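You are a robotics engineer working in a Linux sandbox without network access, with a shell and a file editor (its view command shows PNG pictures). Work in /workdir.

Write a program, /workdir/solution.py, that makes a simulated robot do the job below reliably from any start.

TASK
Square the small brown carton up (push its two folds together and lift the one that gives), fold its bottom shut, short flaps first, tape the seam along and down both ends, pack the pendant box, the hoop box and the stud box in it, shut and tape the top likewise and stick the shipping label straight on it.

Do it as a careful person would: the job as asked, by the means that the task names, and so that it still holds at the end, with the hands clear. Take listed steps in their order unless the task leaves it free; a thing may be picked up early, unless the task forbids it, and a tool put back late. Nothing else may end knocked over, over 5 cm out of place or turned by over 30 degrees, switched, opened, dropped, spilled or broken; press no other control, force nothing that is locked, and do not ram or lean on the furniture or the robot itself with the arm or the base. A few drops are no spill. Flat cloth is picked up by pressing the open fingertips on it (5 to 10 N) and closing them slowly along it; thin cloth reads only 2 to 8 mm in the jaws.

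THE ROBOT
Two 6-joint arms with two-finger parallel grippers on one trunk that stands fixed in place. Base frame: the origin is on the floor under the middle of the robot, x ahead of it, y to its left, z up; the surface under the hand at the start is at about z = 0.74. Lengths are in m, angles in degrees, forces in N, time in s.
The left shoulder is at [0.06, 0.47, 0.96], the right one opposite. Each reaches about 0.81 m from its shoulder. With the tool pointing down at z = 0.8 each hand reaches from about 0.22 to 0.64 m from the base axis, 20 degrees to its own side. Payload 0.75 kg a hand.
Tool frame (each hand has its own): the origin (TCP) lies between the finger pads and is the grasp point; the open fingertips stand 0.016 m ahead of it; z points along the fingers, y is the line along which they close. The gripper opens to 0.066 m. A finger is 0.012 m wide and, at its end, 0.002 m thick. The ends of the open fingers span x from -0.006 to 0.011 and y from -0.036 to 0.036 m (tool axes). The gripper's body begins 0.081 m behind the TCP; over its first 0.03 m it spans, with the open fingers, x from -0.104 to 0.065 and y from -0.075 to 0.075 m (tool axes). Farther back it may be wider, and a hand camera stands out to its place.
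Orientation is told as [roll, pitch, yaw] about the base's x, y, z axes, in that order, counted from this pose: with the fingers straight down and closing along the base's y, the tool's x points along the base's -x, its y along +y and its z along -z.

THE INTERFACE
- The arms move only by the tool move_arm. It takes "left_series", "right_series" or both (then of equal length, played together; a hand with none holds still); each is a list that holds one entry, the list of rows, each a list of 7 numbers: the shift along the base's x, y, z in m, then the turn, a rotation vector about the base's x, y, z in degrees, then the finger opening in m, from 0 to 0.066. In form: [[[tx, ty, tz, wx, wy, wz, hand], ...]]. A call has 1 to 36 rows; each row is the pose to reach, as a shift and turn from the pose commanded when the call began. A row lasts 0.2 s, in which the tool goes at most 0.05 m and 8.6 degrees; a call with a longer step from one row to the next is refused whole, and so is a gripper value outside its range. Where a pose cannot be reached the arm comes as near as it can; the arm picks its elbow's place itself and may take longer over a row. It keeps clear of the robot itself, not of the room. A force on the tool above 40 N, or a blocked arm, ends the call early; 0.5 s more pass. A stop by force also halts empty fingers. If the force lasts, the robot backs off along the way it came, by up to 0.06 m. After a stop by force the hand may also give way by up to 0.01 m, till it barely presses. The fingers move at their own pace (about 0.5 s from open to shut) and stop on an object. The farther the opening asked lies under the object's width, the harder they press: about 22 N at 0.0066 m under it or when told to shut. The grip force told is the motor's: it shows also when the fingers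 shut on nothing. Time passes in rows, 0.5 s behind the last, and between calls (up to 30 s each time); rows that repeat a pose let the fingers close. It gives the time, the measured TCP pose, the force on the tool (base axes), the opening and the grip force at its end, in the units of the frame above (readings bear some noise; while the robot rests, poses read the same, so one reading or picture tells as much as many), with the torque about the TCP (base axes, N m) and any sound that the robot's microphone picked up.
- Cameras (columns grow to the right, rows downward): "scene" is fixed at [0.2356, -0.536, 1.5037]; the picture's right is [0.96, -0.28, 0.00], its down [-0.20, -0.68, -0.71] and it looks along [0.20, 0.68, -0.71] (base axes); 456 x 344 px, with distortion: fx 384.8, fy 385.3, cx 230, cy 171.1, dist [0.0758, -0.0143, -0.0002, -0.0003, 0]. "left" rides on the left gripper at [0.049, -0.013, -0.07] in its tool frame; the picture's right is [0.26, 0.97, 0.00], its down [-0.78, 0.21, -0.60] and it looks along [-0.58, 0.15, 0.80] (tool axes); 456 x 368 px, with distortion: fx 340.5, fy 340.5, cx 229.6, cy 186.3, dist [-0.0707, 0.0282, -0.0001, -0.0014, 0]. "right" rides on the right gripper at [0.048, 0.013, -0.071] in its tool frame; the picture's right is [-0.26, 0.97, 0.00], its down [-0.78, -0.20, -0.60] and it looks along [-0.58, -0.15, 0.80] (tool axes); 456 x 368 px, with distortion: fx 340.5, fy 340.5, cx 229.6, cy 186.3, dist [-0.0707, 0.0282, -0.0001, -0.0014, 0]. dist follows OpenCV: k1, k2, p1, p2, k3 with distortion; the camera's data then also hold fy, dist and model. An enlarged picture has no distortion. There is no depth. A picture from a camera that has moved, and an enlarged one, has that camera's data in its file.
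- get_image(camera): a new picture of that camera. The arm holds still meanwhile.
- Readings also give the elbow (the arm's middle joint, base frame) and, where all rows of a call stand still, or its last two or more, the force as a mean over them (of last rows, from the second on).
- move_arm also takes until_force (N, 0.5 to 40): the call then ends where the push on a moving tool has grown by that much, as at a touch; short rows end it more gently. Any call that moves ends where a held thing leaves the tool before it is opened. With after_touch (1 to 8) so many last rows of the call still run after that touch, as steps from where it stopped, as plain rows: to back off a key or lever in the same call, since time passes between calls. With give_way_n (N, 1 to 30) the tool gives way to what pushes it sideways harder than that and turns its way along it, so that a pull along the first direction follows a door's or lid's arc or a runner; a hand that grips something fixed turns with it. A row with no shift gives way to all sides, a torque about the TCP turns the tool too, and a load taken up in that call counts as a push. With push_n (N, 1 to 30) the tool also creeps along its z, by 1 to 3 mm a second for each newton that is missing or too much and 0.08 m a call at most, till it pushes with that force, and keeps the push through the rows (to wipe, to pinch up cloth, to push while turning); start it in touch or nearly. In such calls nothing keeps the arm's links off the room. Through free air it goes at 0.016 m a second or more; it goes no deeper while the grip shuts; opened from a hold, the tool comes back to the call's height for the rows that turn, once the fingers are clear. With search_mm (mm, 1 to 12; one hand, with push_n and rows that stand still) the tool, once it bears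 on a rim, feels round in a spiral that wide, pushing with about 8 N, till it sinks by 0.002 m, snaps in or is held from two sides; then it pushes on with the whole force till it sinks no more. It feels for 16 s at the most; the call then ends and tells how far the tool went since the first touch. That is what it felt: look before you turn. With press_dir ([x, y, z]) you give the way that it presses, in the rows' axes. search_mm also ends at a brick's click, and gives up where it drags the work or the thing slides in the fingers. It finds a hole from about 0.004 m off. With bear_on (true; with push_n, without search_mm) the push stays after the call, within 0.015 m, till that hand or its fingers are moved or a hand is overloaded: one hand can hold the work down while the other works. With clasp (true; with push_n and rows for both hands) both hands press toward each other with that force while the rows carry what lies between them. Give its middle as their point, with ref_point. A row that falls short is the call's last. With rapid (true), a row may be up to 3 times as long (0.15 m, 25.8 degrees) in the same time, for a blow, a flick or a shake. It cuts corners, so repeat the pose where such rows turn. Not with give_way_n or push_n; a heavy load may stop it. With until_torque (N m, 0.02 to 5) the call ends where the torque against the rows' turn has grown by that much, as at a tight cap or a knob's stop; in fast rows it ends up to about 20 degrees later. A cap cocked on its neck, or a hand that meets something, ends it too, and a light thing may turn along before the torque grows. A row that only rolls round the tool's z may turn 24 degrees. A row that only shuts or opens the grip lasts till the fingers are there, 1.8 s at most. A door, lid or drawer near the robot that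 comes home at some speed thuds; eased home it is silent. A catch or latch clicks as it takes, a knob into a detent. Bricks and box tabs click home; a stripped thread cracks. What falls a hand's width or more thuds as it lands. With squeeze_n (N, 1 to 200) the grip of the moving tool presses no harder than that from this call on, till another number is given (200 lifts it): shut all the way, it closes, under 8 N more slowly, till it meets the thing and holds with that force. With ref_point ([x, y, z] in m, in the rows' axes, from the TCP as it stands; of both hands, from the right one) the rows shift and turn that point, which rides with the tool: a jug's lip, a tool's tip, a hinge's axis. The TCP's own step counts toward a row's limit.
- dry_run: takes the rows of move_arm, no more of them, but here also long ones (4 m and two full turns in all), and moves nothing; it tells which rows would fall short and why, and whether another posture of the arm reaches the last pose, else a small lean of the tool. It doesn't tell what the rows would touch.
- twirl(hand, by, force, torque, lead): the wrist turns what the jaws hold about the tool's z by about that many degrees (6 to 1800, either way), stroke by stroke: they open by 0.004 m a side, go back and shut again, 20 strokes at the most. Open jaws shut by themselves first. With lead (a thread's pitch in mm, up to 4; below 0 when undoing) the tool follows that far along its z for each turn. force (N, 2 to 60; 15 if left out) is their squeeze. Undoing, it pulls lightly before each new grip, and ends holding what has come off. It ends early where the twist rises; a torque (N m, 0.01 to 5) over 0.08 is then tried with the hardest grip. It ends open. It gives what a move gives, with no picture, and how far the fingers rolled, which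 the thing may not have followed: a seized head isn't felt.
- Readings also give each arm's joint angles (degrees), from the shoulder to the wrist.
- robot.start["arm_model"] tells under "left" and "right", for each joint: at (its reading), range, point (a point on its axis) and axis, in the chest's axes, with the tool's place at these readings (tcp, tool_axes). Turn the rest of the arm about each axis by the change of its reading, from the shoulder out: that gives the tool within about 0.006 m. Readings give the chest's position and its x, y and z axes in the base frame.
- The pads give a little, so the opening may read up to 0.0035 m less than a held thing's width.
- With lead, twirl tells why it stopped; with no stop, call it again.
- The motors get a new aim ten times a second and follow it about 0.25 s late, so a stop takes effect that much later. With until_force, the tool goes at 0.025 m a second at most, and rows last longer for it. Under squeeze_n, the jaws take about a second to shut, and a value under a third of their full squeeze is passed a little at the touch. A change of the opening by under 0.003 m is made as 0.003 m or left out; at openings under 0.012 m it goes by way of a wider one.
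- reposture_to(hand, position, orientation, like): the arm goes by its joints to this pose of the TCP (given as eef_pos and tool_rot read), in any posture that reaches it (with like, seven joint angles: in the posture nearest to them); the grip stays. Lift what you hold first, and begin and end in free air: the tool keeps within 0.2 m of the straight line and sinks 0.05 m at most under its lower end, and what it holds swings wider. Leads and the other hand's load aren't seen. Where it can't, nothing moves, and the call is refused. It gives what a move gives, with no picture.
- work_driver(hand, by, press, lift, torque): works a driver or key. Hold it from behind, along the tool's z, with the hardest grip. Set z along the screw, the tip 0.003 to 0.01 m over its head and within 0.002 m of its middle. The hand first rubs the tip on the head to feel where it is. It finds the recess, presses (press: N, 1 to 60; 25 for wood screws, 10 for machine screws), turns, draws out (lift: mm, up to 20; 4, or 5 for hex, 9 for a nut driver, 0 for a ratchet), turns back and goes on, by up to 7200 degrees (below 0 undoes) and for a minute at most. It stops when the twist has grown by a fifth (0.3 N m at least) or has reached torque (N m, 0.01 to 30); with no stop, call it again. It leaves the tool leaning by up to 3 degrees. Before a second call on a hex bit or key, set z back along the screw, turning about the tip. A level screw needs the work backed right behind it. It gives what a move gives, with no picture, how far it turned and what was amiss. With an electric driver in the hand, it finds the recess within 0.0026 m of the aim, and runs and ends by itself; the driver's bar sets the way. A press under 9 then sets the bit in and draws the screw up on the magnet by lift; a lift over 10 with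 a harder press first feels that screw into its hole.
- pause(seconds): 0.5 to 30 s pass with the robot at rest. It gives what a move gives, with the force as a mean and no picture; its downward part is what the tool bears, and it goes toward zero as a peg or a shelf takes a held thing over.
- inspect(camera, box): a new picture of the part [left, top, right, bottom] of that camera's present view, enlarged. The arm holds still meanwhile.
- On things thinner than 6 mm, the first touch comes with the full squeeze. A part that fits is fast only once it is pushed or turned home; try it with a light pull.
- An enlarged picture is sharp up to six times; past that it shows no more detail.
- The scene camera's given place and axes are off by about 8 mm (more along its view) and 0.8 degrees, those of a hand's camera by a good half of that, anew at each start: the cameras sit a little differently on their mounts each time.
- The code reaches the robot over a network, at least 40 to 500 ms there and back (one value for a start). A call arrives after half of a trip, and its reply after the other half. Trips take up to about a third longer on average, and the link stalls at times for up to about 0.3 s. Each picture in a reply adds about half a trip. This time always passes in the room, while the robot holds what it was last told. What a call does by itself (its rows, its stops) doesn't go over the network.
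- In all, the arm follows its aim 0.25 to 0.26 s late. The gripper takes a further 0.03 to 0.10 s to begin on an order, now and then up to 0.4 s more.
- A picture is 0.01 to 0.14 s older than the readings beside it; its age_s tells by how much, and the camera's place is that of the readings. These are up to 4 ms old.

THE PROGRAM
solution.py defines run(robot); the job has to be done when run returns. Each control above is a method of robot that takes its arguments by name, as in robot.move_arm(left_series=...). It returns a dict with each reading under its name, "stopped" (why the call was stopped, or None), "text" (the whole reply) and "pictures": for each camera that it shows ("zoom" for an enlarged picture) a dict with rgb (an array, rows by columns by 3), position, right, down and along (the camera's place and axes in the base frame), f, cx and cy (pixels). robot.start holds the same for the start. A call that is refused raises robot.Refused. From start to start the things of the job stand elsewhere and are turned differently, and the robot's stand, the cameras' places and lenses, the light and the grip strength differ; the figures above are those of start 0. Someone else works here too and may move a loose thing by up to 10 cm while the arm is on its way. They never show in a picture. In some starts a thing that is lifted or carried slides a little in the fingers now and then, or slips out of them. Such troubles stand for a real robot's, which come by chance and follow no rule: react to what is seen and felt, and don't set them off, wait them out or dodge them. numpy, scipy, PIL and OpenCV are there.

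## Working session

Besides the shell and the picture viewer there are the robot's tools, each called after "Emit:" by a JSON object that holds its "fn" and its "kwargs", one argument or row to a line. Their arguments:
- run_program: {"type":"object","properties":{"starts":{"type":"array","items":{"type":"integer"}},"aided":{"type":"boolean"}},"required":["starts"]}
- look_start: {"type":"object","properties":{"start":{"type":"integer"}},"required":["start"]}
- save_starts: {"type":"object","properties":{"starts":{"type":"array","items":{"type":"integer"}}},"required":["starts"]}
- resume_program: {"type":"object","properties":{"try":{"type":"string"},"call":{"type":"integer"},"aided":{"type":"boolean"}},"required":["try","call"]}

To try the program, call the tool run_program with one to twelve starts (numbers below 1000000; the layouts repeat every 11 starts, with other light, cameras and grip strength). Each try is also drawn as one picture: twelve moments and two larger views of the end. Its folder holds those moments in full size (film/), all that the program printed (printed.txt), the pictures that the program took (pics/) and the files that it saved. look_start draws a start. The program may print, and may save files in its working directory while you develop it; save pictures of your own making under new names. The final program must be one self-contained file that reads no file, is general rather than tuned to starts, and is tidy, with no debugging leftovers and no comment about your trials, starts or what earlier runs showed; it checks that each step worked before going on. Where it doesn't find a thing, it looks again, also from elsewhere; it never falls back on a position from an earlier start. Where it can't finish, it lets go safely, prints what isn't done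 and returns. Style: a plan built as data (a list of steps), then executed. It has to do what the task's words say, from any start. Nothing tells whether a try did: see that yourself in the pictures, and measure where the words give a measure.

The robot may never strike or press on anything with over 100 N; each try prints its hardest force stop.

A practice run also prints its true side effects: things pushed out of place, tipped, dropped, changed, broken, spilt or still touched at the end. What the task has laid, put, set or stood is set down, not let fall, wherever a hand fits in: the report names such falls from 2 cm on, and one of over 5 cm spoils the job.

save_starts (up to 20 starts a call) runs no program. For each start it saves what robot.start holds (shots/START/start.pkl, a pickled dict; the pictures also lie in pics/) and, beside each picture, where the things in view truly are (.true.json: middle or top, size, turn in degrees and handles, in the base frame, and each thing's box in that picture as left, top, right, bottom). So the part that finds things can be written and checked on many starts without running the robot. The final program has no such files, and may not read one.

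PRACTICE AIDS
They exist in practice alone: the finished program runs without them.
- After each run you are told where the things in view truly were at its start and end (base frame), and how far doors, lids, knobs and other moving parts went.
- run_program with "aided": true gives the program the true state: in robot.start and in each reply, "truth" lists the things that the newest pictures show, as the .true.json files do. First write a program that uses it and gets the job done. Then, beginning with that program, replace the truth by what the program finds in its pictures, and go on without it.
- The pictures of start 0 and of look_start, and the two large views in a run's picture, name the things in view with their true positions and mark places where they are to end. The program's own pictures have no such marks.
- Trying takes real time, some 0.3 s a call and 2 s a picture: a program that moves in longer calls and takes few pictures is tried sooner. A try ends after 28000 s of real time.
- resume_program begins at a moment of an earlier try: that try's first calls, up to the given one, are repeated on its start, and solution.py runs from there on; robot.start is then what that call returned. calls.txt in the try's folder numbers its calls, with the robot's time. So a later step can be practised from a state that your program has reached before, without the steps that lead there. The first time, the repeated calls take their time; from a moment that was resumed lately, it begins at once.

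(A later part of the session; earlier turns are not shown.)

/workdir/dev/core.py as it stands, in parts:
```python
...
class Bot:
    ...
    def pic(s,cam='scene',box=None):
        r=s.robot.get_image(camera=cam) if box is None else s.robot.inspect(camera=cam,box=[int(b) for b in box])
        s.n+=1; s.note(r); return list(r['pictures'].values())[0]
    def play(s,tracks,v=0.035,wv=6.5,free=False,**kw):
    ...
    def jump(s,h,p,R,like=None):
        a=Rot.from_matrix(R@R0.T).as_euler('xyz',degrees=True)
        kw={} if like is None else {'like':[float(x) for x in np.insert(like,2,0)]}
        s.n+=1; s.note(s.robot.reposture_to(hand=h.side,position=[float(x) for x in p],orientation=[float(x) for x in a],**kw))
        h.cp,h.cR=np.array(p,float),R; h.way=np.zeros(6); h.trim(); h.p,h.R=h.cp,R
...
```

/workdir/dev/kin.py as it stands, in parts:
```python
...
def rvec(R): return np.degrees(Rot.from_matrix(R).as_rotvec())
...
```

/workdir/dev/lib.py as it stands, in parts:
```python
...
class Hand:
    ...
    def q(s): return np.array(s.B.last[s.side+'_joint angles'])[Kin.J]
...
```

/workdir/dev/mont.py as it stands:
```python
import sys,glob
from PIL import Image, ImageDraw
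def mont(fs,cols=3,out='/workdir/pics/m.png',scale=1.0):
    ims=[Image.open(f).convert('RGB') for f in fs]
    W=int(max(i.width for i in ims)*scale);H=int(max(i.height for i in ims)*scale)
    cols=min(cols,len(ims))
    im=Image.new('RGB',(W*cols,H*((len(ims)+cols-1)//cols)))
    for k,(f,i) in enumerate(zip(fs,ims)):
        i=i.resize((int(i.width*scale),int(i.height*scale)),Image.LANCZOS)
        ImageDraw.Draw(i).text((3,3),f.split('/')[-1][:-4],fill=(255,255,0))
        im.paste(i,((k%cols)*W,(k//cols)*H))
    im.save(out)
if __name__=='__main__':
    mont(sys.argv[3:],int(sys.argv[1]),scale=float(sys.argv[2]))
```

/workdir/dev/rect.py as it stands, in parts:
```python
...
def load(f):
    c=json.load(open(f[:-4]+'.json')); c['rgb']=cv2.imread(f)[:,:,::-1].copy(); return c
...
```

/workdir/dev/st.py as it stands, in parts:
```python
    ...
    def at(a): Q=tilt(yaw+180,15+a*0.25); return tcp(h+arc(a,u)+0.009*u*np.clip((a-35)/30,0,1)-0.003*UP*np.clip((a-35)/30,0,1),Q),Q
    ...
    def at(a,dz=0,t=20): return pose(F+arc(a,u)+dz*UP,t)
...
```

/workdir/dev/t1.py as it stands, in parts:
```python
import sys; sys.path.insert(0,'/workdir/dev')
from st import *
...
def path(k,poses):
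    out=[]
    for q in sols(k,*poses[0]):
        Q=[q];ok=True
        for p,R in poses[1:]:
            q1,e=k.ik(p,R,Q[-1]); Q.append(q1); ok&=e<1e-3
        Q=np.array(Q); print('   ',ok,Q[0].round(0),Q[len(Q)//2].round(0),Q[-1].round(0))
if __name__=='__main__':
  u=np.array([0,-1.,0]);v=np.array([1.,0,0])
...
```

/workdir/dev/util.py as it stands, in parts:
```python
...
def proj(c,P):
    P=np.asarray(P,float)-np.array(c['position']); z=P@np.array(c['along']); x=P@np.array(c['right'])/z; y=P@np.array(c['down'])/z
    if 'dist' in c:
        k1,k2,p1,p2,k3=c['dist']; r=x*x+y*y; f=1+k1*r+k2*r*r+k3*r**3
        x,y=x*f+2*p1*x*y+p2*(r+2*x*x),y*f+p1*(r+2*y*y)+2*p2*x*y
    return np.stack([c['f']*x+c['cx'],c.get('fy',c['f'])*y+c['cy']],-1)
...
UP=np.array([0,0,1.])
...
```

Emit:
{"fn": "run_program", "kwargs": {
  "starts": [7],
  "aided": true
}}

```text
start 7: the program ran to its end; ended at 188 s after 88 calls; force stops 0; side effects: none; picture: runs/043_start7/film.png
truly, at the start (base frame, m): pendant box middle [0.26, -0.044, 0.757], turned 0.0 degrees; small brown carton inside top [0.33, 0.275, 0.818], turned -90.0 degrees; hoop box middle [0.549, 0.082, 0.757], turned -180.0 degrees; stud box middle [0.413, -0.146, 0.757], turned 34.0 degrees; shipping label middle [0.563, -0.05, 0.815], turned -90.0 degrees; small brown carton right wall middle [0.37, 0.1, 0.744], turned to 2.0 degrees (shut 90.0, open 0.0); small brown carton left wall middle [0.37, 0.3, 0.748], turned to 2.0 degrees (shut 90.0, open 0.0); small brown carton back wall middle [0.37, 0.125, 0.751], turned to 178.0 degrees (shut 90.0, open 0.0); small brown carton right bottom flap middle [0.29, 0.1, 0.744], turned to -0.0 degrees (shut 90.0, open 0.0); small brown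 carton left top flap middle [0.45, 0.3, 0.748], turned to 0.0 degrees (shut 90.0, open 0.0); small brown carton front top flap middle [0.454, 0.275, 0.742], turned to 0.0 degrees (shut 90.0, open 0.0); small brown carton back bottom flap middle [0.286, 0.125, 0.751], turned to 0.0 degrees (shut 90.0, open 0.0); small brown carton right top flap middle [0.45, 0.1, 0.744], turned to -0.0 degrees (shut 90.0, open 0.0); small brown carton left bottom flap middle [0.29, 0.3, 0.748], turned to 0.0 degrees (shut 90.0, open 0.0); small brown carton back top flap middle [0.454, 0.125, 0.751], turned to 0.0 degrees (shut 90.0, open 0.0); small brown carton front bottom flap middle [0.286, 0.275, 0.742], turned to 0.0 degrees (shut 90.0, open 0.0)
truly, at the end (base frame, m): pendant box middle [0.26, -0.044, 0.757], turned 0.0 degrees; small brown carton inside top [0.33, 0.275, 0.818], turned -90.0 degrees; hoop box middle [0.549, 0.082, 0.757], turned -180.0 degrees; stud box middle [0.413, -0.146, 0.757], turned 34.0 degrees; shipping label middle [0.563, -0.05, 0.815], turned -90.0 degrees; red tape gun middle [0.404, 0.504, 0.769], turned 10.0 degrees; small brown carton left bottom flap middle [0.29, 0.3, 0.748], turned to 0.0 degrees (shut 90.0, open 0.0); small brown carton left wall middle [0.37, 0.3, 0.748], turned to 2.0 degrees (shut 90.0, open 0.0); black fan pendant middle [0.505, -0.315, 0.77], turned -90.0 degrees; small brown carton front bottom flap middle [0.286, 0.275, 0.742], turned to 0.0 degrees (shut 90.0, open 0.0); small brown carton left top flap middle [0.45, 0.3, 0.748], turned to 0.0 degrees (shut 90.0, open 0.0); hook bar middle [0.497, -0.52, 0.748], turned -90.0 degrees; gold fan pendant middle [0.541, -0.315, 0.77], turned -90.0 degrees; small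 brown carton front top flap middle [0.454, 0.275, 0.742], turned to 0.0 degrees (shut 90.0, open 0.0); copper fan pendant middle [0.577, -0.315, 0.77], turned -90.0 degrees; rack foot middle [0.605, -0.52, 0.859], turned -90.0 degrees
truly, parts that move: small brown carton right wall turns from 90 (shut) to 0 (open) degrees: 2 at the start, 2 to 2 on the way, 2 at the end; small brown carton left wall turns from 90 (shut) to 0 (open) degrees: 2 at the start, 2 to 2 on the way, 2 at the end; small brown carton back wall turns from 90 (shut) to 0 (open) degrees: 178 at the start, 178 to 178 on the way, 178 at the end; small brown carton right bottom flap turns from 90 (shut) to 0 (open) degrees: -0 at the start, -0 to -0 on the way, -0 at the end; small brown carton left top flap turns from 90 (shut) to 0 (open) degrees: 0 at the start, 0 to 0 on the way, 0 at the end; small brown carton front top flap turns from 90 (shut) to 0 (open) degrees: 0 at the start, 0 to 0 on the way, 0 at the end; small brown carton back bottom flap turns from 90 (shut) to 0 (open) degrees: 0 at the start, 0 to 0 on the way, 0 at the end; small brown carton right top flap turns from 90 (shut) to 0 (open) degrees: -0 at the start, -0 to -0 on the way, -0 at the end
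```

```bash
cd /workdir; python3 dev/mont.py 6 0.55 $(ls runs/043_start7/pics/*left.png runs/043_start7/pics/*right.png | grep -v 000_ | head -36)
```

```text
(no output)
```

View /workdir/pics/m.png

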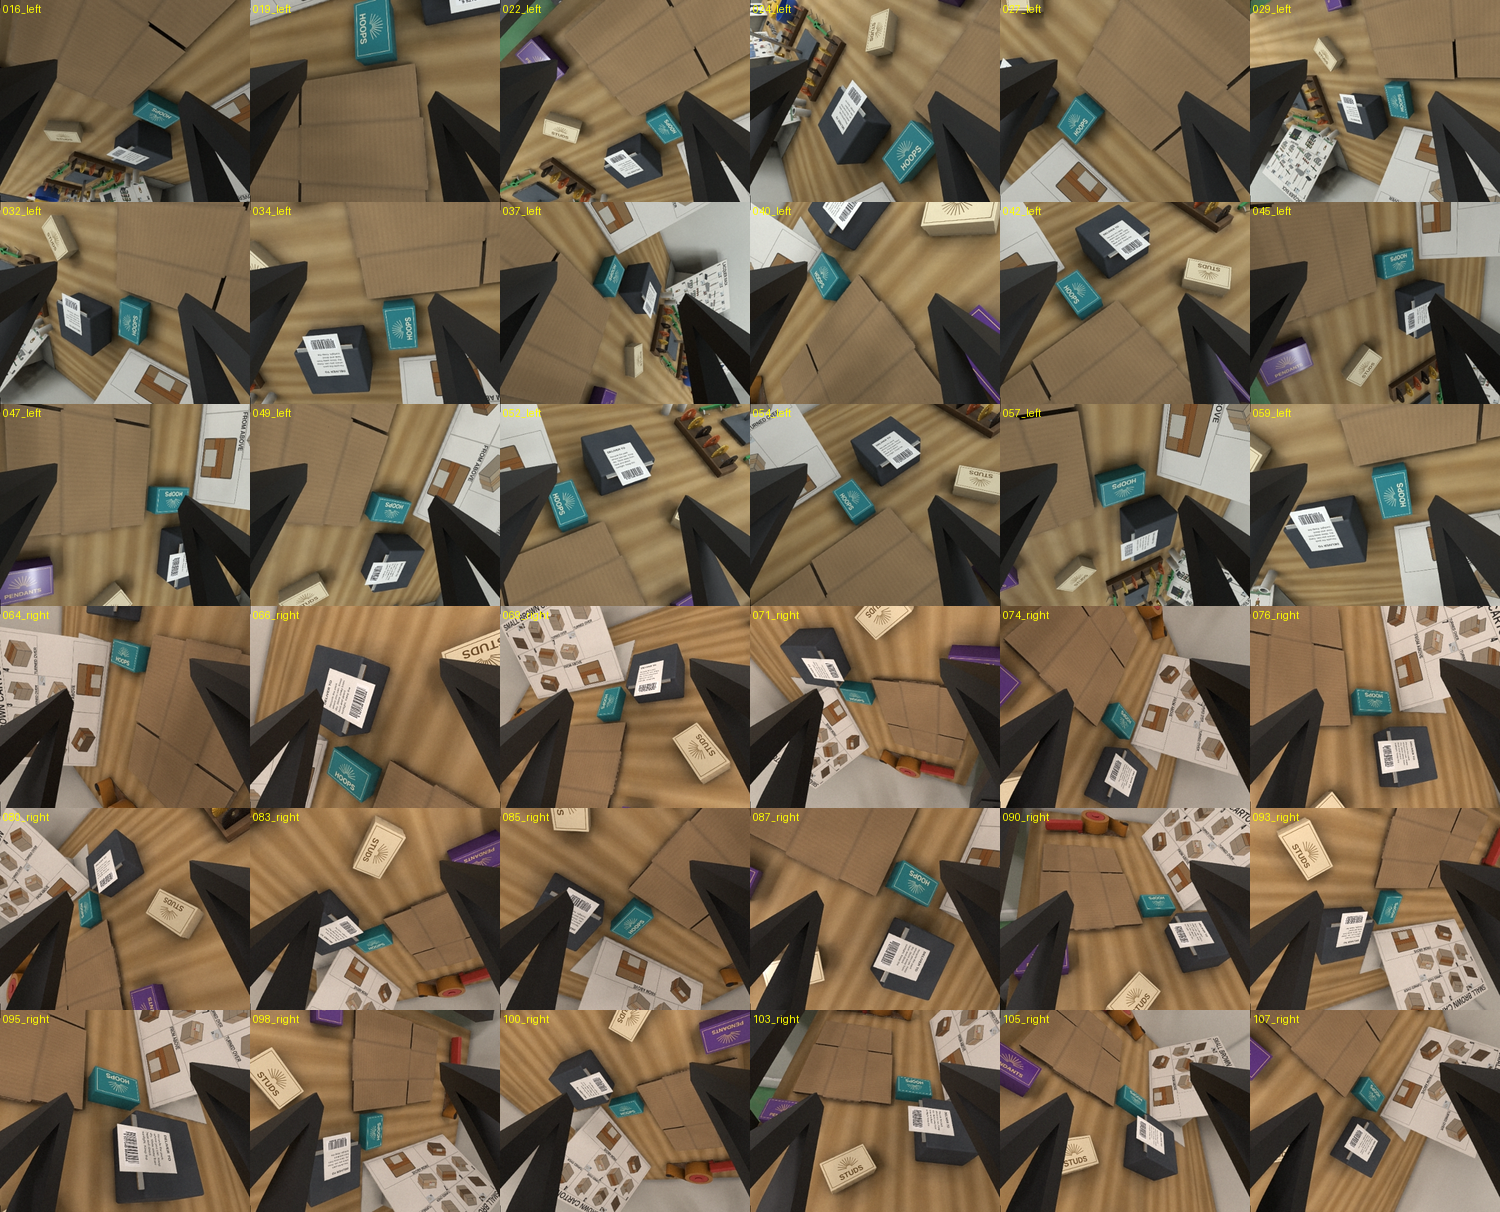

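```bash
cd /workdir; cat > dev/ba.py <<'E'
import sys; sys.path.insert(0,'/workdir/dev')
from st import *
from scipy.sparse.csgraph import connected_components
from scipy.sparse import coo_matrix
def axes(c): return Rot.from_matrix(np.column_stack([c['right'],c['down'],c['along']])).as_matrix()
def rays(c,uv):
    Km=np.array([[c['f'],0,c['cx']],[0,c.get('fy',c['f']),c['cy']],[0,0,1]])
    x=cv2.undistortPoints(np.asarray(uv,float).reshape(-1,1,2),Km,np.array(c.get('dist',[0.]*5),float))[:,0]
    d=np.c_[x,np.ones(len(x))]; return d/np.linalg.norm(d,axis=1,keepdims=True)
sift=cv2.SIFT_create(contrastThreshold=0.02,enable_precise_upscale=True)
def feats(c,hand):
    g=cv2.cvtColor(c['rgb'],cv2.COLOR_RGB2GRAY); m=np.full(g.shape,255,np.uint8)
    if hand:
        dark=(cv2.blur(c['rgb'].max(2),(3,3))<62).astype(np.uint8); n,lab=cv2.connectedComponents(dark)
        k=set(lab[-1])|set(lab[150:,0])|set(lab[150:,-1]); k.discard(0); m[cv2.dilate(np.isin(lab,list(k)).astype(np.uint8),np.ones((13,13)))>0]=0
    kp,de=sift.detectAndCompute(g,m)
    de=np.sqrt(de/de.sum(1,keepdims=True))
    return rays(c,[k.pt for k in kp]),de.astype(np.float32),np.array([k.size for k in kp])
def meet(o1,d1,o2,d2):
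    b=(d1*d2).sum(1); w=o2-o1; s=((d1@w)-b*(d2@w))/(1-b*b+1e-9); t=b*s-d2@w
    P,Q=o1+s[:,None]*d1,o2+t[:,None]*d2; return (P+Q)/2,np.linalg.norm(P-Q,axis=1),s,t
def tracks(D):
    F=[feats(d['pic'],d['cam']!='scene') for d in D]; off=np.cumsum([0]+[len(f[0]) for f in F]); E=[]
    for i in range(len(D)):
        for j in range(i):
            if D[i]['cam']=='scene'==D[j]['cam']: continue
            S=F[i][1]@F[j][1].T; a=np.argsort(-S,1)[:,:2]; r=np.arange(len(S)); d=np.sqrt(np.maximum(2-2*S[r[:,None],a],0))
            k=np.flatnonzero((d[:,0]<0.8*d[:,1])&(S.argmax(0)[a[:,0]]==r)); m=a[k,0]
            if len(k)<8: continue
            ci,cj=D[i]['pic'],D[j]['pic']
            P,gap,s,t=meet(np.array(ci['position']),F[i][0][k]@axes(ci).T,np.array(cj['position']),F[j][0][m]@axes(cj).T)
            ok=gap<0.06; k,m=k[ok],m[ok]
            if len(k)<8: continue
            x,y=F[i][0][k],F[j][0][m]
            Em,inl=cv2.findEssentialMat(x[:,:2]/x[:,2:],y[:,:2]/y[:,2:],np.eye(3),cv2.RANSAC,0.99,0.002)
            if inl is None or inl.sum()<8: continue
            inl=inl.ravel()>0; E+=list(zip(off[i]+k[inl],off[j]+m[inl]))
    E=np.array(E); n,lab=connected_components(coo_matrix((np.ones(len(E)),E.T),shape=(off[-1],)*2),directed=False)
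    view=np.repeat(np.arange(len(D)),np.diff(off)); ray=np.vstack([f[0] for f in F])
    keep=np.bincount(lab)[lab]>=3; key=lab*1000+view; u,inv,cnt=np.unique(key,return_inverse=True,return_counts=True); keep&=cnt[inv]==1
    keep&=np.bincount(lab,keep)[lab]>=3
    return view[keep],np.unique(lab[keep],return_inverse=True)[1],ray[keep]
def resid(O,A,view,tr,ray,w):
    d=np.einsum('nij,nj->ni',A[view],ray); o=O[view]; M=(np.eye(3)-d[:,:,None]*d[:,None,:])*w[:,None,None]
    H=np.zeros((tr.max()+1,3,3)); b=np.zeros((tr.max()+1,3)); np.add.at(H,tr,M); np.add.at(b,tr,np.einsum('nij,nj->ni',M,o))
    P=np.linalg.solve(H+1e-9*np.eye(3),b[...,None])[...,0]; v=np.einsum('nji,nj->ni',A[view],P[tr]-o)
    return (v[:,:2]/np.maximum(v[:,2:],0.03)-ray[:,:2]/ray[:,2:])*340,P
def solve(poses,x,sig,obs,n=12,verbose=False):
    w=np.ones(len(obs[0]))
    for it in range(n):
        e,P=resid(*poses(x),*obs,w); r=np.linalg.norm(e,axis=1); c=max(0.7,1.2*np.median(r)); w=1/(1+(r/c)**2)**(1 if it<4 else 2)+1e-6
        e,P=resid(*poses(x),*obs,w); sw=np.sqrt(w)[:,None]
        J=np.stack([((resid(*poses(x+np.eye(len(x))[k]*sig[k]*1e-3),*obs,w)[0]-e)*sw).ravel()*1e3 for k in range(len(x))],1)
        H=J.T@J/c**2+np.eye(len(x)); x=x-sig*np.linalg.solve(H,J.T@(e*sw).ravel()/c**2+x/sig)
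        if verbose: print(it,np.median(r).round(2),(r<1.5).mean().round(2))
    e,P=resid(*poses(x),*obs,w); r=np.linalg.norm(e,axis=1)
    return x,r,P,sig*np.sqrt(np.diag(np.linalg.inv(H)))
if __name__=='__main__':
    run=sys.argv[1]; D=pickle.load(open(f'/workdir/runs/{run}/data.pkl','rb'))[1:]
    obs=tracks(D); print(len(obs[0]),obs[1].max(),np.bincount(obs[0])); pickle.dump(obs,open(f'/tmp/obs_{run}.pkl','wb'))
E
time python3 dev/ba.py 043_start7
cat > /tmp/b.py <<'E'
import sys; sys.path.insert(0,'/workdir/dev')
from ba import *
run=sys.argv[1]; D=pickle.load(open(f'/workdir/runs/{run}/data.pkl','rb'))[1:]; obs=pickle.load(open(f'/tmp/obs_{run}.pkl','rb'))
S=pickle.load(open(f'/workdir/shots/{run.split("start")[1]}/start.pkl','rb')); K={s:Kin(S,s) for s in ('left','right')}
O0=np.array([d['pic']['position'] for d in D]); A0=np.array([axes(d['pic']) for d in D])
def model(x):
    O,A=O0.copy(),A0.copy()
    for i,d in enumerate(D):
        if d['cam']=='scene': O[i]+=x[:3]; A[i]=rv(x[3:6])@A[i]; continue
        y=x[6:24] if d['cam']=='left' else x[24:42]; k=K[d['cam']]; q=d[d['cam']][2]
        p,R,P,Ax=k.fk(q,True); pts=np.vstack([(P[1]+P[2])/2,(P[2]+P[4])/2,(P[4]+p)/2]); first=[1,2,5]
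        tq=np.array([sum(m*Ax[j]@np.cross(c-P[j],-UP) for c,m,f in zip(pts,(8,8,8),first) if j<=f) for j in range(6)])
        p1,R1=k.fk(q+y[:6]+y[12:18]*tq); M=R1@R.T
        O[i]=p1+M@(O[i]-p)+R1@y[6:9]; A[i]=R1@rv(y[9:12])@R.T@A[i]
    return O,A
for cs in (1e-4,1.):
    s1=np.r_[[2.]*6,[0.003]*3,[0.4]*3,[cs]*6]; sig=np.r_[[0.006]*3,[0.6]*3,s1,s1]
    x,r,P,sd=solve(model,np.zeros(42),sig,obs,14); print('median',np.median(r),(r<1.5).mean()); print(x[:6],'\n',x[6:24].reshape(3,6),'\n',x[24:].reshape(3,6),'\nsd',sd[6:24].reshape(3,6))
    print([round(np.median(r[obs[0]==i]),1) for i in range(len(D)) if (obs[0]==i).any()])
pickle.dump((x,model(x)),open('/tmp/fit.pkl','wb'))
E
time python3 /tmp/b.py 043_start7
```

```text
Traceback (most recent call last):
  File "/workdir/dev/ba.py", line 60, in <module>
    obs=tracks(D); print(len(obs[0]),obs[1].max(),np.bincount(obs[0])); pickle.dump(obs,open(f'/tmp/obs_{run}.pkl','wb'))
  File "/workdir/dev/ba.py", line 23, in tracks
    F=[feats(d['pic'],d['cam']!='scene') for d in D]; off=np.cumsum([0]+[len(f[0]) for f in F]); E=[]
       ~~~~~^^^^^^^^^^^^^^^^^^^^^^^^^^^^
  File "/workdir/dev/ba.py", line 17, in feats
    de=np.sqrt(de/de.sum(1,keepdims=True))
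                  ^^^^^^
AttributeError: 'NoneType' object has no attribute 'sum'

real	0m0.616s
user	0m0.590s
sys	0m0.160s
Traceback (most recent call last):
  File "/tmp/b.py", line 3, in <module>
    run=sys.argv[1]; D=pickle.load(open(f'/workdir/runs/{run}/data.pkl','rb'))[1:]; obs=pickle.load(open(f'/tmp/obs_{run}.pkl','rb'))
                                                                                                    ~~~~^^^^^^^^^^^^^^^^^^^^^^^^^^^^
FileNotFoundError: [Errno 2] No such file or directory: '/tmp/obs_043_start7.pkl'

real	0m0.375s
user	0m0.531s
sys	0m0.044s
```

```bash
cd /workdir; python3 - <<'E'
s=open('dev/ba.py').read()
s=s.replace("    de=np.sqrt(de/de.sum","    if de is None or len(kp)<3: return np.zeros((0,3)),np.zeros((0,128),np.float32),np.zeros(0)\n    de=np.sqrt(de/de.sum")
s=s.replace("if D[i]['cam']=='scene'==D[j]['cam']: continue","if D[i]['cam']=='scene'==D[j]['cam'] or min(len(F[i][0]),len(F[j][0]))<8: continue")
open('dev/ba.py','w').write(s)
E
time python3 dev/ba.py 043_start7; time python3 /tmp/b.py 043_start7
```

```text
5824 950 [  0   0   0  28  23  19  70 118  50  98  56 135 127  85 127 136 142 121  69 173 114 100 133 135 168 120 135 125 138 245 198 152 183 191 169 171 127 260 257
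 158 224 243 121 197 183]
median 0.5403616619745844 0.6941964285714286
[-0.005  -0.0074 -0.0067  1.2112  0.1502 -0.9225] 
 [[-0.2246 -0.2521 -0.4075  3.7647 -3.2308  1.1494]
 [ 0.005   0.0016  0.0062 -0.016  -0.2496 -0.1413]
 [ 0.      0.      0.     -0.     -0.     -0.    ]] 
 [[-0.1521  0.0441  0.2841 -3.5192 -0.4404 -3.8759]
 [ 0.0019 -0.0008 -0.0004  0.201  -0.1627 -0.2004]
 [ 0.     -0.     -0.      0.      0.     -0.    ]] 
sd [[0.0175 0.0517 0.0269 0.0142 0.0158 0.3899]
 [0.0002 0.0004 0.0003 0.0315 0.0282 0.3884]
 [0.0001 0.0001 0.0001 0.0001 0.0001 0.0001]]
[np.float64(0.2), np.float64(0.1), np.float64(0.1), np.float64(0.1), np.float64(0.1), np.float64(0.1), np.float64(0.3), np.float64(1.2), np.float64(0.6), np.float64(1.4), np.float64(1.4), np.float64(1.0), np.float64(1.1), np.float64(1.3), np.float64(0.9), np.float64(3.7), np.float64(0.6), np.float64(0.4), np.float64(1.3), np.float64(1.1), np.float64(0.7), np.float64(0.6), np.float64(1.2), np.float64(0.9), np.float64(1.2), np.float64(1.1), np.float64(0.4), np.float64(0.5), np.float64(0.7), np.float64(0.5), np.float64(0.3), np.float64(0.4), np.float64(0.7), np.float64(1.1), np.float64(0.3), np.float64(0.3), np.float64(0.7), np.float64(0.3), np.float64(0.3), np.float64(0.7), np.float64(0.5), np.float64(0.3)]
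median 0.5014081449718286 0.7020947802197802
[-0.0065 -0.008  -0.0056  1.237   0.0989 -0.9176] 
 [[-0.1933 -0.5423  0.0038  3.7319 -3.2663  1.1989]
 [ 0.0047  0.002   0.0053  0.0639 -0.2307 -0.1015]
 [ 0.      0.0344 -0.0909 -0.2824 -0.177  -0.0078]] 
 [[-0.1379 -0.1132  0.4276 -3.4981 -0.4378 -3.8691]
 [ 0.002  -0.0008 -0.0004  0.211  -0.1512 -0.2048]
 [ 0.      0.003  -0.0226  0.0795  0.0743  0.0135]] 
sd [[0.0232 0.1089 0.1529 0.0182 0.0219 0.3899]
 [0.0002 0.0004 0.0003 0.0332 0.028  0.3885]
 [1.     0.0071 0.0373 0.044  0.0527 1.    ]]
[np.float64(0.2), np.float64(0.1), np.float64(0.1), np.float64(0.1), np.float64(0.1), np.float64(0.1), np.float64(0.4), np.float64(1.0), np.float64(0.5), np.float64(1.6), np.float64(1.2), np.float64(0.8), np.float64(1.0), np.float64(1.0), np.float64(0.9), np.float64(3.3), np.float64(0.4), np.float64(0.6), np.float64(1.1), np.float64(0.8), np.float64(0.7), np.float64(0.5), np.float64(1.2), np.float64(0.8), np.float64(0.7), np.float64(1.2), np.float64(0.3), np.float64(0.5), np.float64(0.7), np.float64(0.4), np.float64(0.3), np.float64(0.3), np.float64(0.7), np.float64(1.0), np.float64(0.3), np.float64(0.3), np.float64(0.7), np.float64(0.4), np.float64(0.3), np.float64(0.7), np.float64(0.3), np.float64(0.3)]
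real	0m9.126s
user	0m16.987s
sys	0m0.212s

real	0m21.081s
user	0m24.022s
sys	0m0.085s
```

```bash
cd /workdir
cat dev/rect.py; cat > /tmp/a.py <<'E'
import sys,json; sys.path.insert(0,'/workdir/dev')
from st import *
out=[]
for st in range(11):
    S=pickle.load(open(f'shots/{st}/start.pkl','rb')); c=S['pictures']['scene']; Tt={}
    for cam in ('scene','left','right'):
        for t in json.load(open(f'shots/{st}/pics/000_{cam}.true.json'))['things']: Tt[t['name']]=t
    f=lambda n:('(%.2f,%.2f,%d)'%(*Tt[n].get('centre',Tt[n].get('top'))[:2],Tt[n]['yaw']) if n in Tt else '-')
    print(st,'blank',f('small brown carton inside'),'P',f('pendant box'),'H',f('hoop box'),'S',f('stud box'),'lab',f('shipping label'),'gun',f('red tape gun'),'cam',np.round(c['position'],2))
    X,Y=np.meshgrid(np.arange(0.85,0.05,-0.003),np.arange(0.75,-0.7,-0.003),indexing='ij')
    uv=proj(c,np.stack([X,Y,0*X+T],-1)).astype(np.float32); im=cv2.remap(c['rgb'],uv[...,0],uv[...,1],cv2.INTER_LINEAR).copy()
    for x in np.arange(0.1,0.85,0.1): cv2.line(im,(0,int((0.85-x)/0.003)),(8,int((0.85-x)/0.003)),(255,255,0))
    for x in (0.2,0.3,0.4,0.5,0.6):
        for y in np.arange(-0.6,0.7,0.1): cv2.circle(im,(int(round((0.75-y)/0.003)),int(round((0.85-x)/0.003))),2 if abs(y)<0.01 else 1,(255,255,0) if x!=0.3 else (255,0,0),-1)
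    cv2.putText(im,str(st),(10,20),0,0.7,(255,255,0),2); out.append(im)
out.append(out[0]*0)
cv2.imwrite('pics/m.png',np.vstack([np.hstack(out[i:i+3]) for i in range(0,12,3)])[...,::-1])
E
python3 /tmp/a.py
```

```text
import sys; sys.path.insert(0,'/workdir/dev')
from lib import *
import json
def load(f):
    c=json.load(open(f[:-4]+'.json')); c['rgb']=cv2.imread(f)[:,:,::-1].copy(); return c
def ortho(c,o,ex,ey,xr,yr,res=0.0005,grid=0.02):
    xs=np.arange(xr[0],xr[1],res); ys=np.arange(yr[1],yr[0],-res)
    X,Y=np.meshgrid(xs,ys); P=np.array(o)+X[...,None]*np.array(ex)+Y[...,None]*np.array(ey)
    uv=proj(c,P).astype(np.float32)
    im=cv2.remap(c['rgb'],uv[...,0],uv[...,1],cv2.INTER_CUBIC)
    if grid:
        for x in np.arange(np.ceil(xr[0]/grid)*grid,xr[1],grid):
            for y in np.arange(np.ceil(yr[0]/grid)*grid,yr[1],grid):
                cv2.circle(im,(int(round((x-xr[0])/res)),int(round((yr[1]-y)/res))),3 if abs(x)<1e-6 or abs(y)<1e-6 else 1,(0,255,255),-1)
    return im
def save(im,f='/workdir/pics/m.png'): cv2.imwrite(f,im[:,:,::-1])
0 blank (0.48,0.29,-123) P (0.34,-0.16,95) H (0.34,-0.03,-151) S (0.44,-0.15,72) lab (0.54,-0.06,-85) gun - cam [ 0.24 -0.54  1.5 ]
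1 blank (0.38,0.25,-82) P (0.27,-0.02,99) H (0.38,-0.13,-95) S (0.27,-0.16,151) lab (0.54,-0.10,-77) gun - cam [-0.04 -0.3   1.65]
2 blank (0.41,0.23,-64) P (0.48,-0.17,6) H (0.35,0.02,-90) S (0.54,-0.06,-76) lab (0.62,-0.08,-91) gun - cam [-0.03 -0.36  1.5 ]
3 blank (0.49,0.29,-127) P (0.30,-0.07,21) H (0.43,-0.07,-76) S (0.53,-0.07,97) lab (0.61,-0.04,-96) gun - cam [ 0.46 -0.6   1.39]
4 blank (0.39,0.39,-127) P (0.44,0.08,13) H (0.29,-0.03,49) S (0.48,-0.11,145) lab (0.59,0.05,-101) gun (0.40,0.60,10) cam [-0.02  0.44  2.08]
5 blank (0.28,0.28,-90) P (0.28,-0.09,-120) H (0.41,-0.11,-145) S (0.50,0.13,129) lab (0.51,-0.05,-90) gun - cam [-0.07 -0.22  1.61]
6 blank (0.46,0.24,-84) P (0.33,-0.15,-89) H (0.52,-0.03,5) S (0.41,-0.19,-104) lab (0.62,-0.08,-106) gun - cam [0.23 0.04 1.8 ]
7 blank (0.33,0.28,-90) P (0.26,-0.04,0) H (0.55,0.08,-180) S (0.41,-0.15,34) lab (0.56,-0.05,-90) gun - cam [ 0.1  -0.36  1.65]
8 blank (0.35,0.36,-97) P (0.27,0.06,78) H (0.38,-0.04,11) S (0.58,0.18,-147) lab (0.58,0.04,-86) gun - cam [ 0.21 -0.09  1.74]
9 blank (0.35,0.35,-92) P (0.39,0.04,-158) H (0.36,-0.09,152) S (0.54,-0.01,48) lab (0.66,0.08,-90) gun - cam [-0.12 -0.5   1.79]
10 blank (0.29,0.18,8) P (0.35,0.07,19) H (0.24,-0.11,-96) S (0.40,-0.04,-25) lab (0.57,-0.02,-106) gun (0.35,0.50,10) cam [-0.04 -0.35  1.54]
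```

View /workdir/pics/m.png

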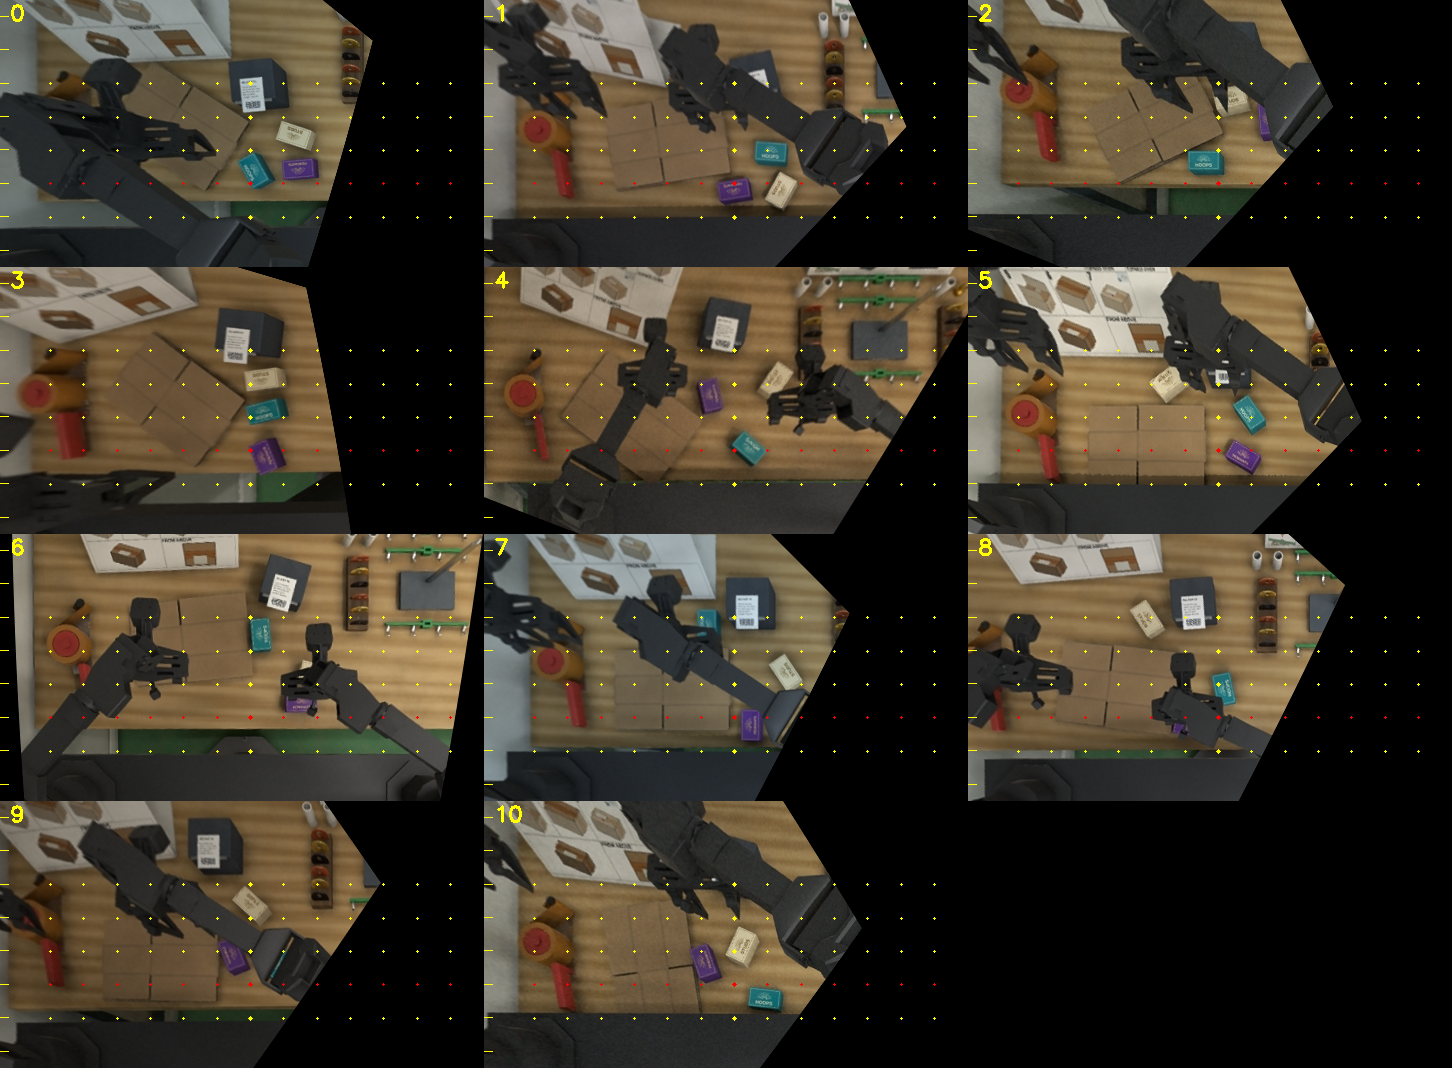

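```bash
cd /workdir
cat > /tmp/a.py <<'E'
import sys,json; sys.path.insert(0,'/workdir/dev')
from st import *
for st in (7,2):
  S=pickle.load(open(f'shots/{st}/start.pkl','rb'))
  for side in ('left','right'):
    k=Kin(S,side); p,R,P,A=k.fk(np.zeros(6),True); print(st,side,'tcp',p,'R',R.round(2).tolist()); print(np.c_[P,A].round(4))
    q=np.array(S[side+'_joint angles'])[Kin.J]; print(k.fk(q)[0]-S[side+'_eef_pos'],rvec(k.fk(q)[1]@rpy(S[side+'_tool_rot']).T), k.at-q)
  break
print(S.keys()); print(S['pictures']['left'].keys())
E
python3 /tmp/a.py
```

```text
7 left tcp [0.1195 0.4699 1.7597] R [[1.0, 0.0, -0.0], [-0.0, 1.0, 0.0], [0.0, -0.0, 1.0]]
[[ 0.06    0.4699  0.912   0.      0.     -1.    ]
 [ 0.06    0.4699  0.96    0.0001  1.      0.    ]
 [ 0.1196  0.4698  1.26    0.0001  1.      0.    ]
 [ 0.1196  0.4699  1.46   -0.     -0.     -1.    ]
 [ 0.1196  0.4699  1.56    0.0001  1.     -0.    ]
 [ 0.1195  0.4699  1.6647 -0.     -0.     -1.    ]]
[-0.      0.0003  0.0001] [ 0.0107 -0.0115  0.0461] [ 0.04  0.03 -0.03 -0.02  0.04  0.04]
7 right tcp [ 0.1195 -0.4701  1.7598] R [[1.0, -0.0, -0.0], [0.0, 1.0, 0.0], [0.0, -0.0, 1.0]]
[[ 0.06   -0.4701  0.9119  0.      0.      1.    ]
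 [ 0.06   -0.4701  0.96    0.0001  1.      0.    ]
 [ 0.1195 -0.4701  1.26    0.0001  1.      0.    ]
 [ 0.1196 -0.4701  1.46   -0.     -0.      1.    ]
 [ 0.1195 -0.4701  1.5601  0.0001  1.     -0.    ]
 [ 0.1196 -0.4701  1.6648 -0.      0.0001  1.    ]]
[0.     0.0001 0.0001] [ 0.0382 -0.071   0.0395] [-0.02  0.    0.01  0.05  0.01  0.02]
dict_keys(['stopped', 'text', 'time_s', 'left_eef_pos', 'left_tool_rot', 'left_ft_force', 'left_ft_torque', 'left_gripper_width', 'left_grip_force', 'left_joint angles', 'left_elbow', 'right_eef_pos', 'right_tool_rot', 'right_ft_force', 'right_ft_torque', 'right_gripper_width', 'right_grip_force', 'right_joint angles', 'right_elbow', 'chest position', 'chest axes', 'pictures', 'arm_model'])
dict_keys(['position', 'right', 'down', 'along', 'f', 'cx', 'cy', 'fy', 'dist', 'model', 'age_s', 'rgb'])
```

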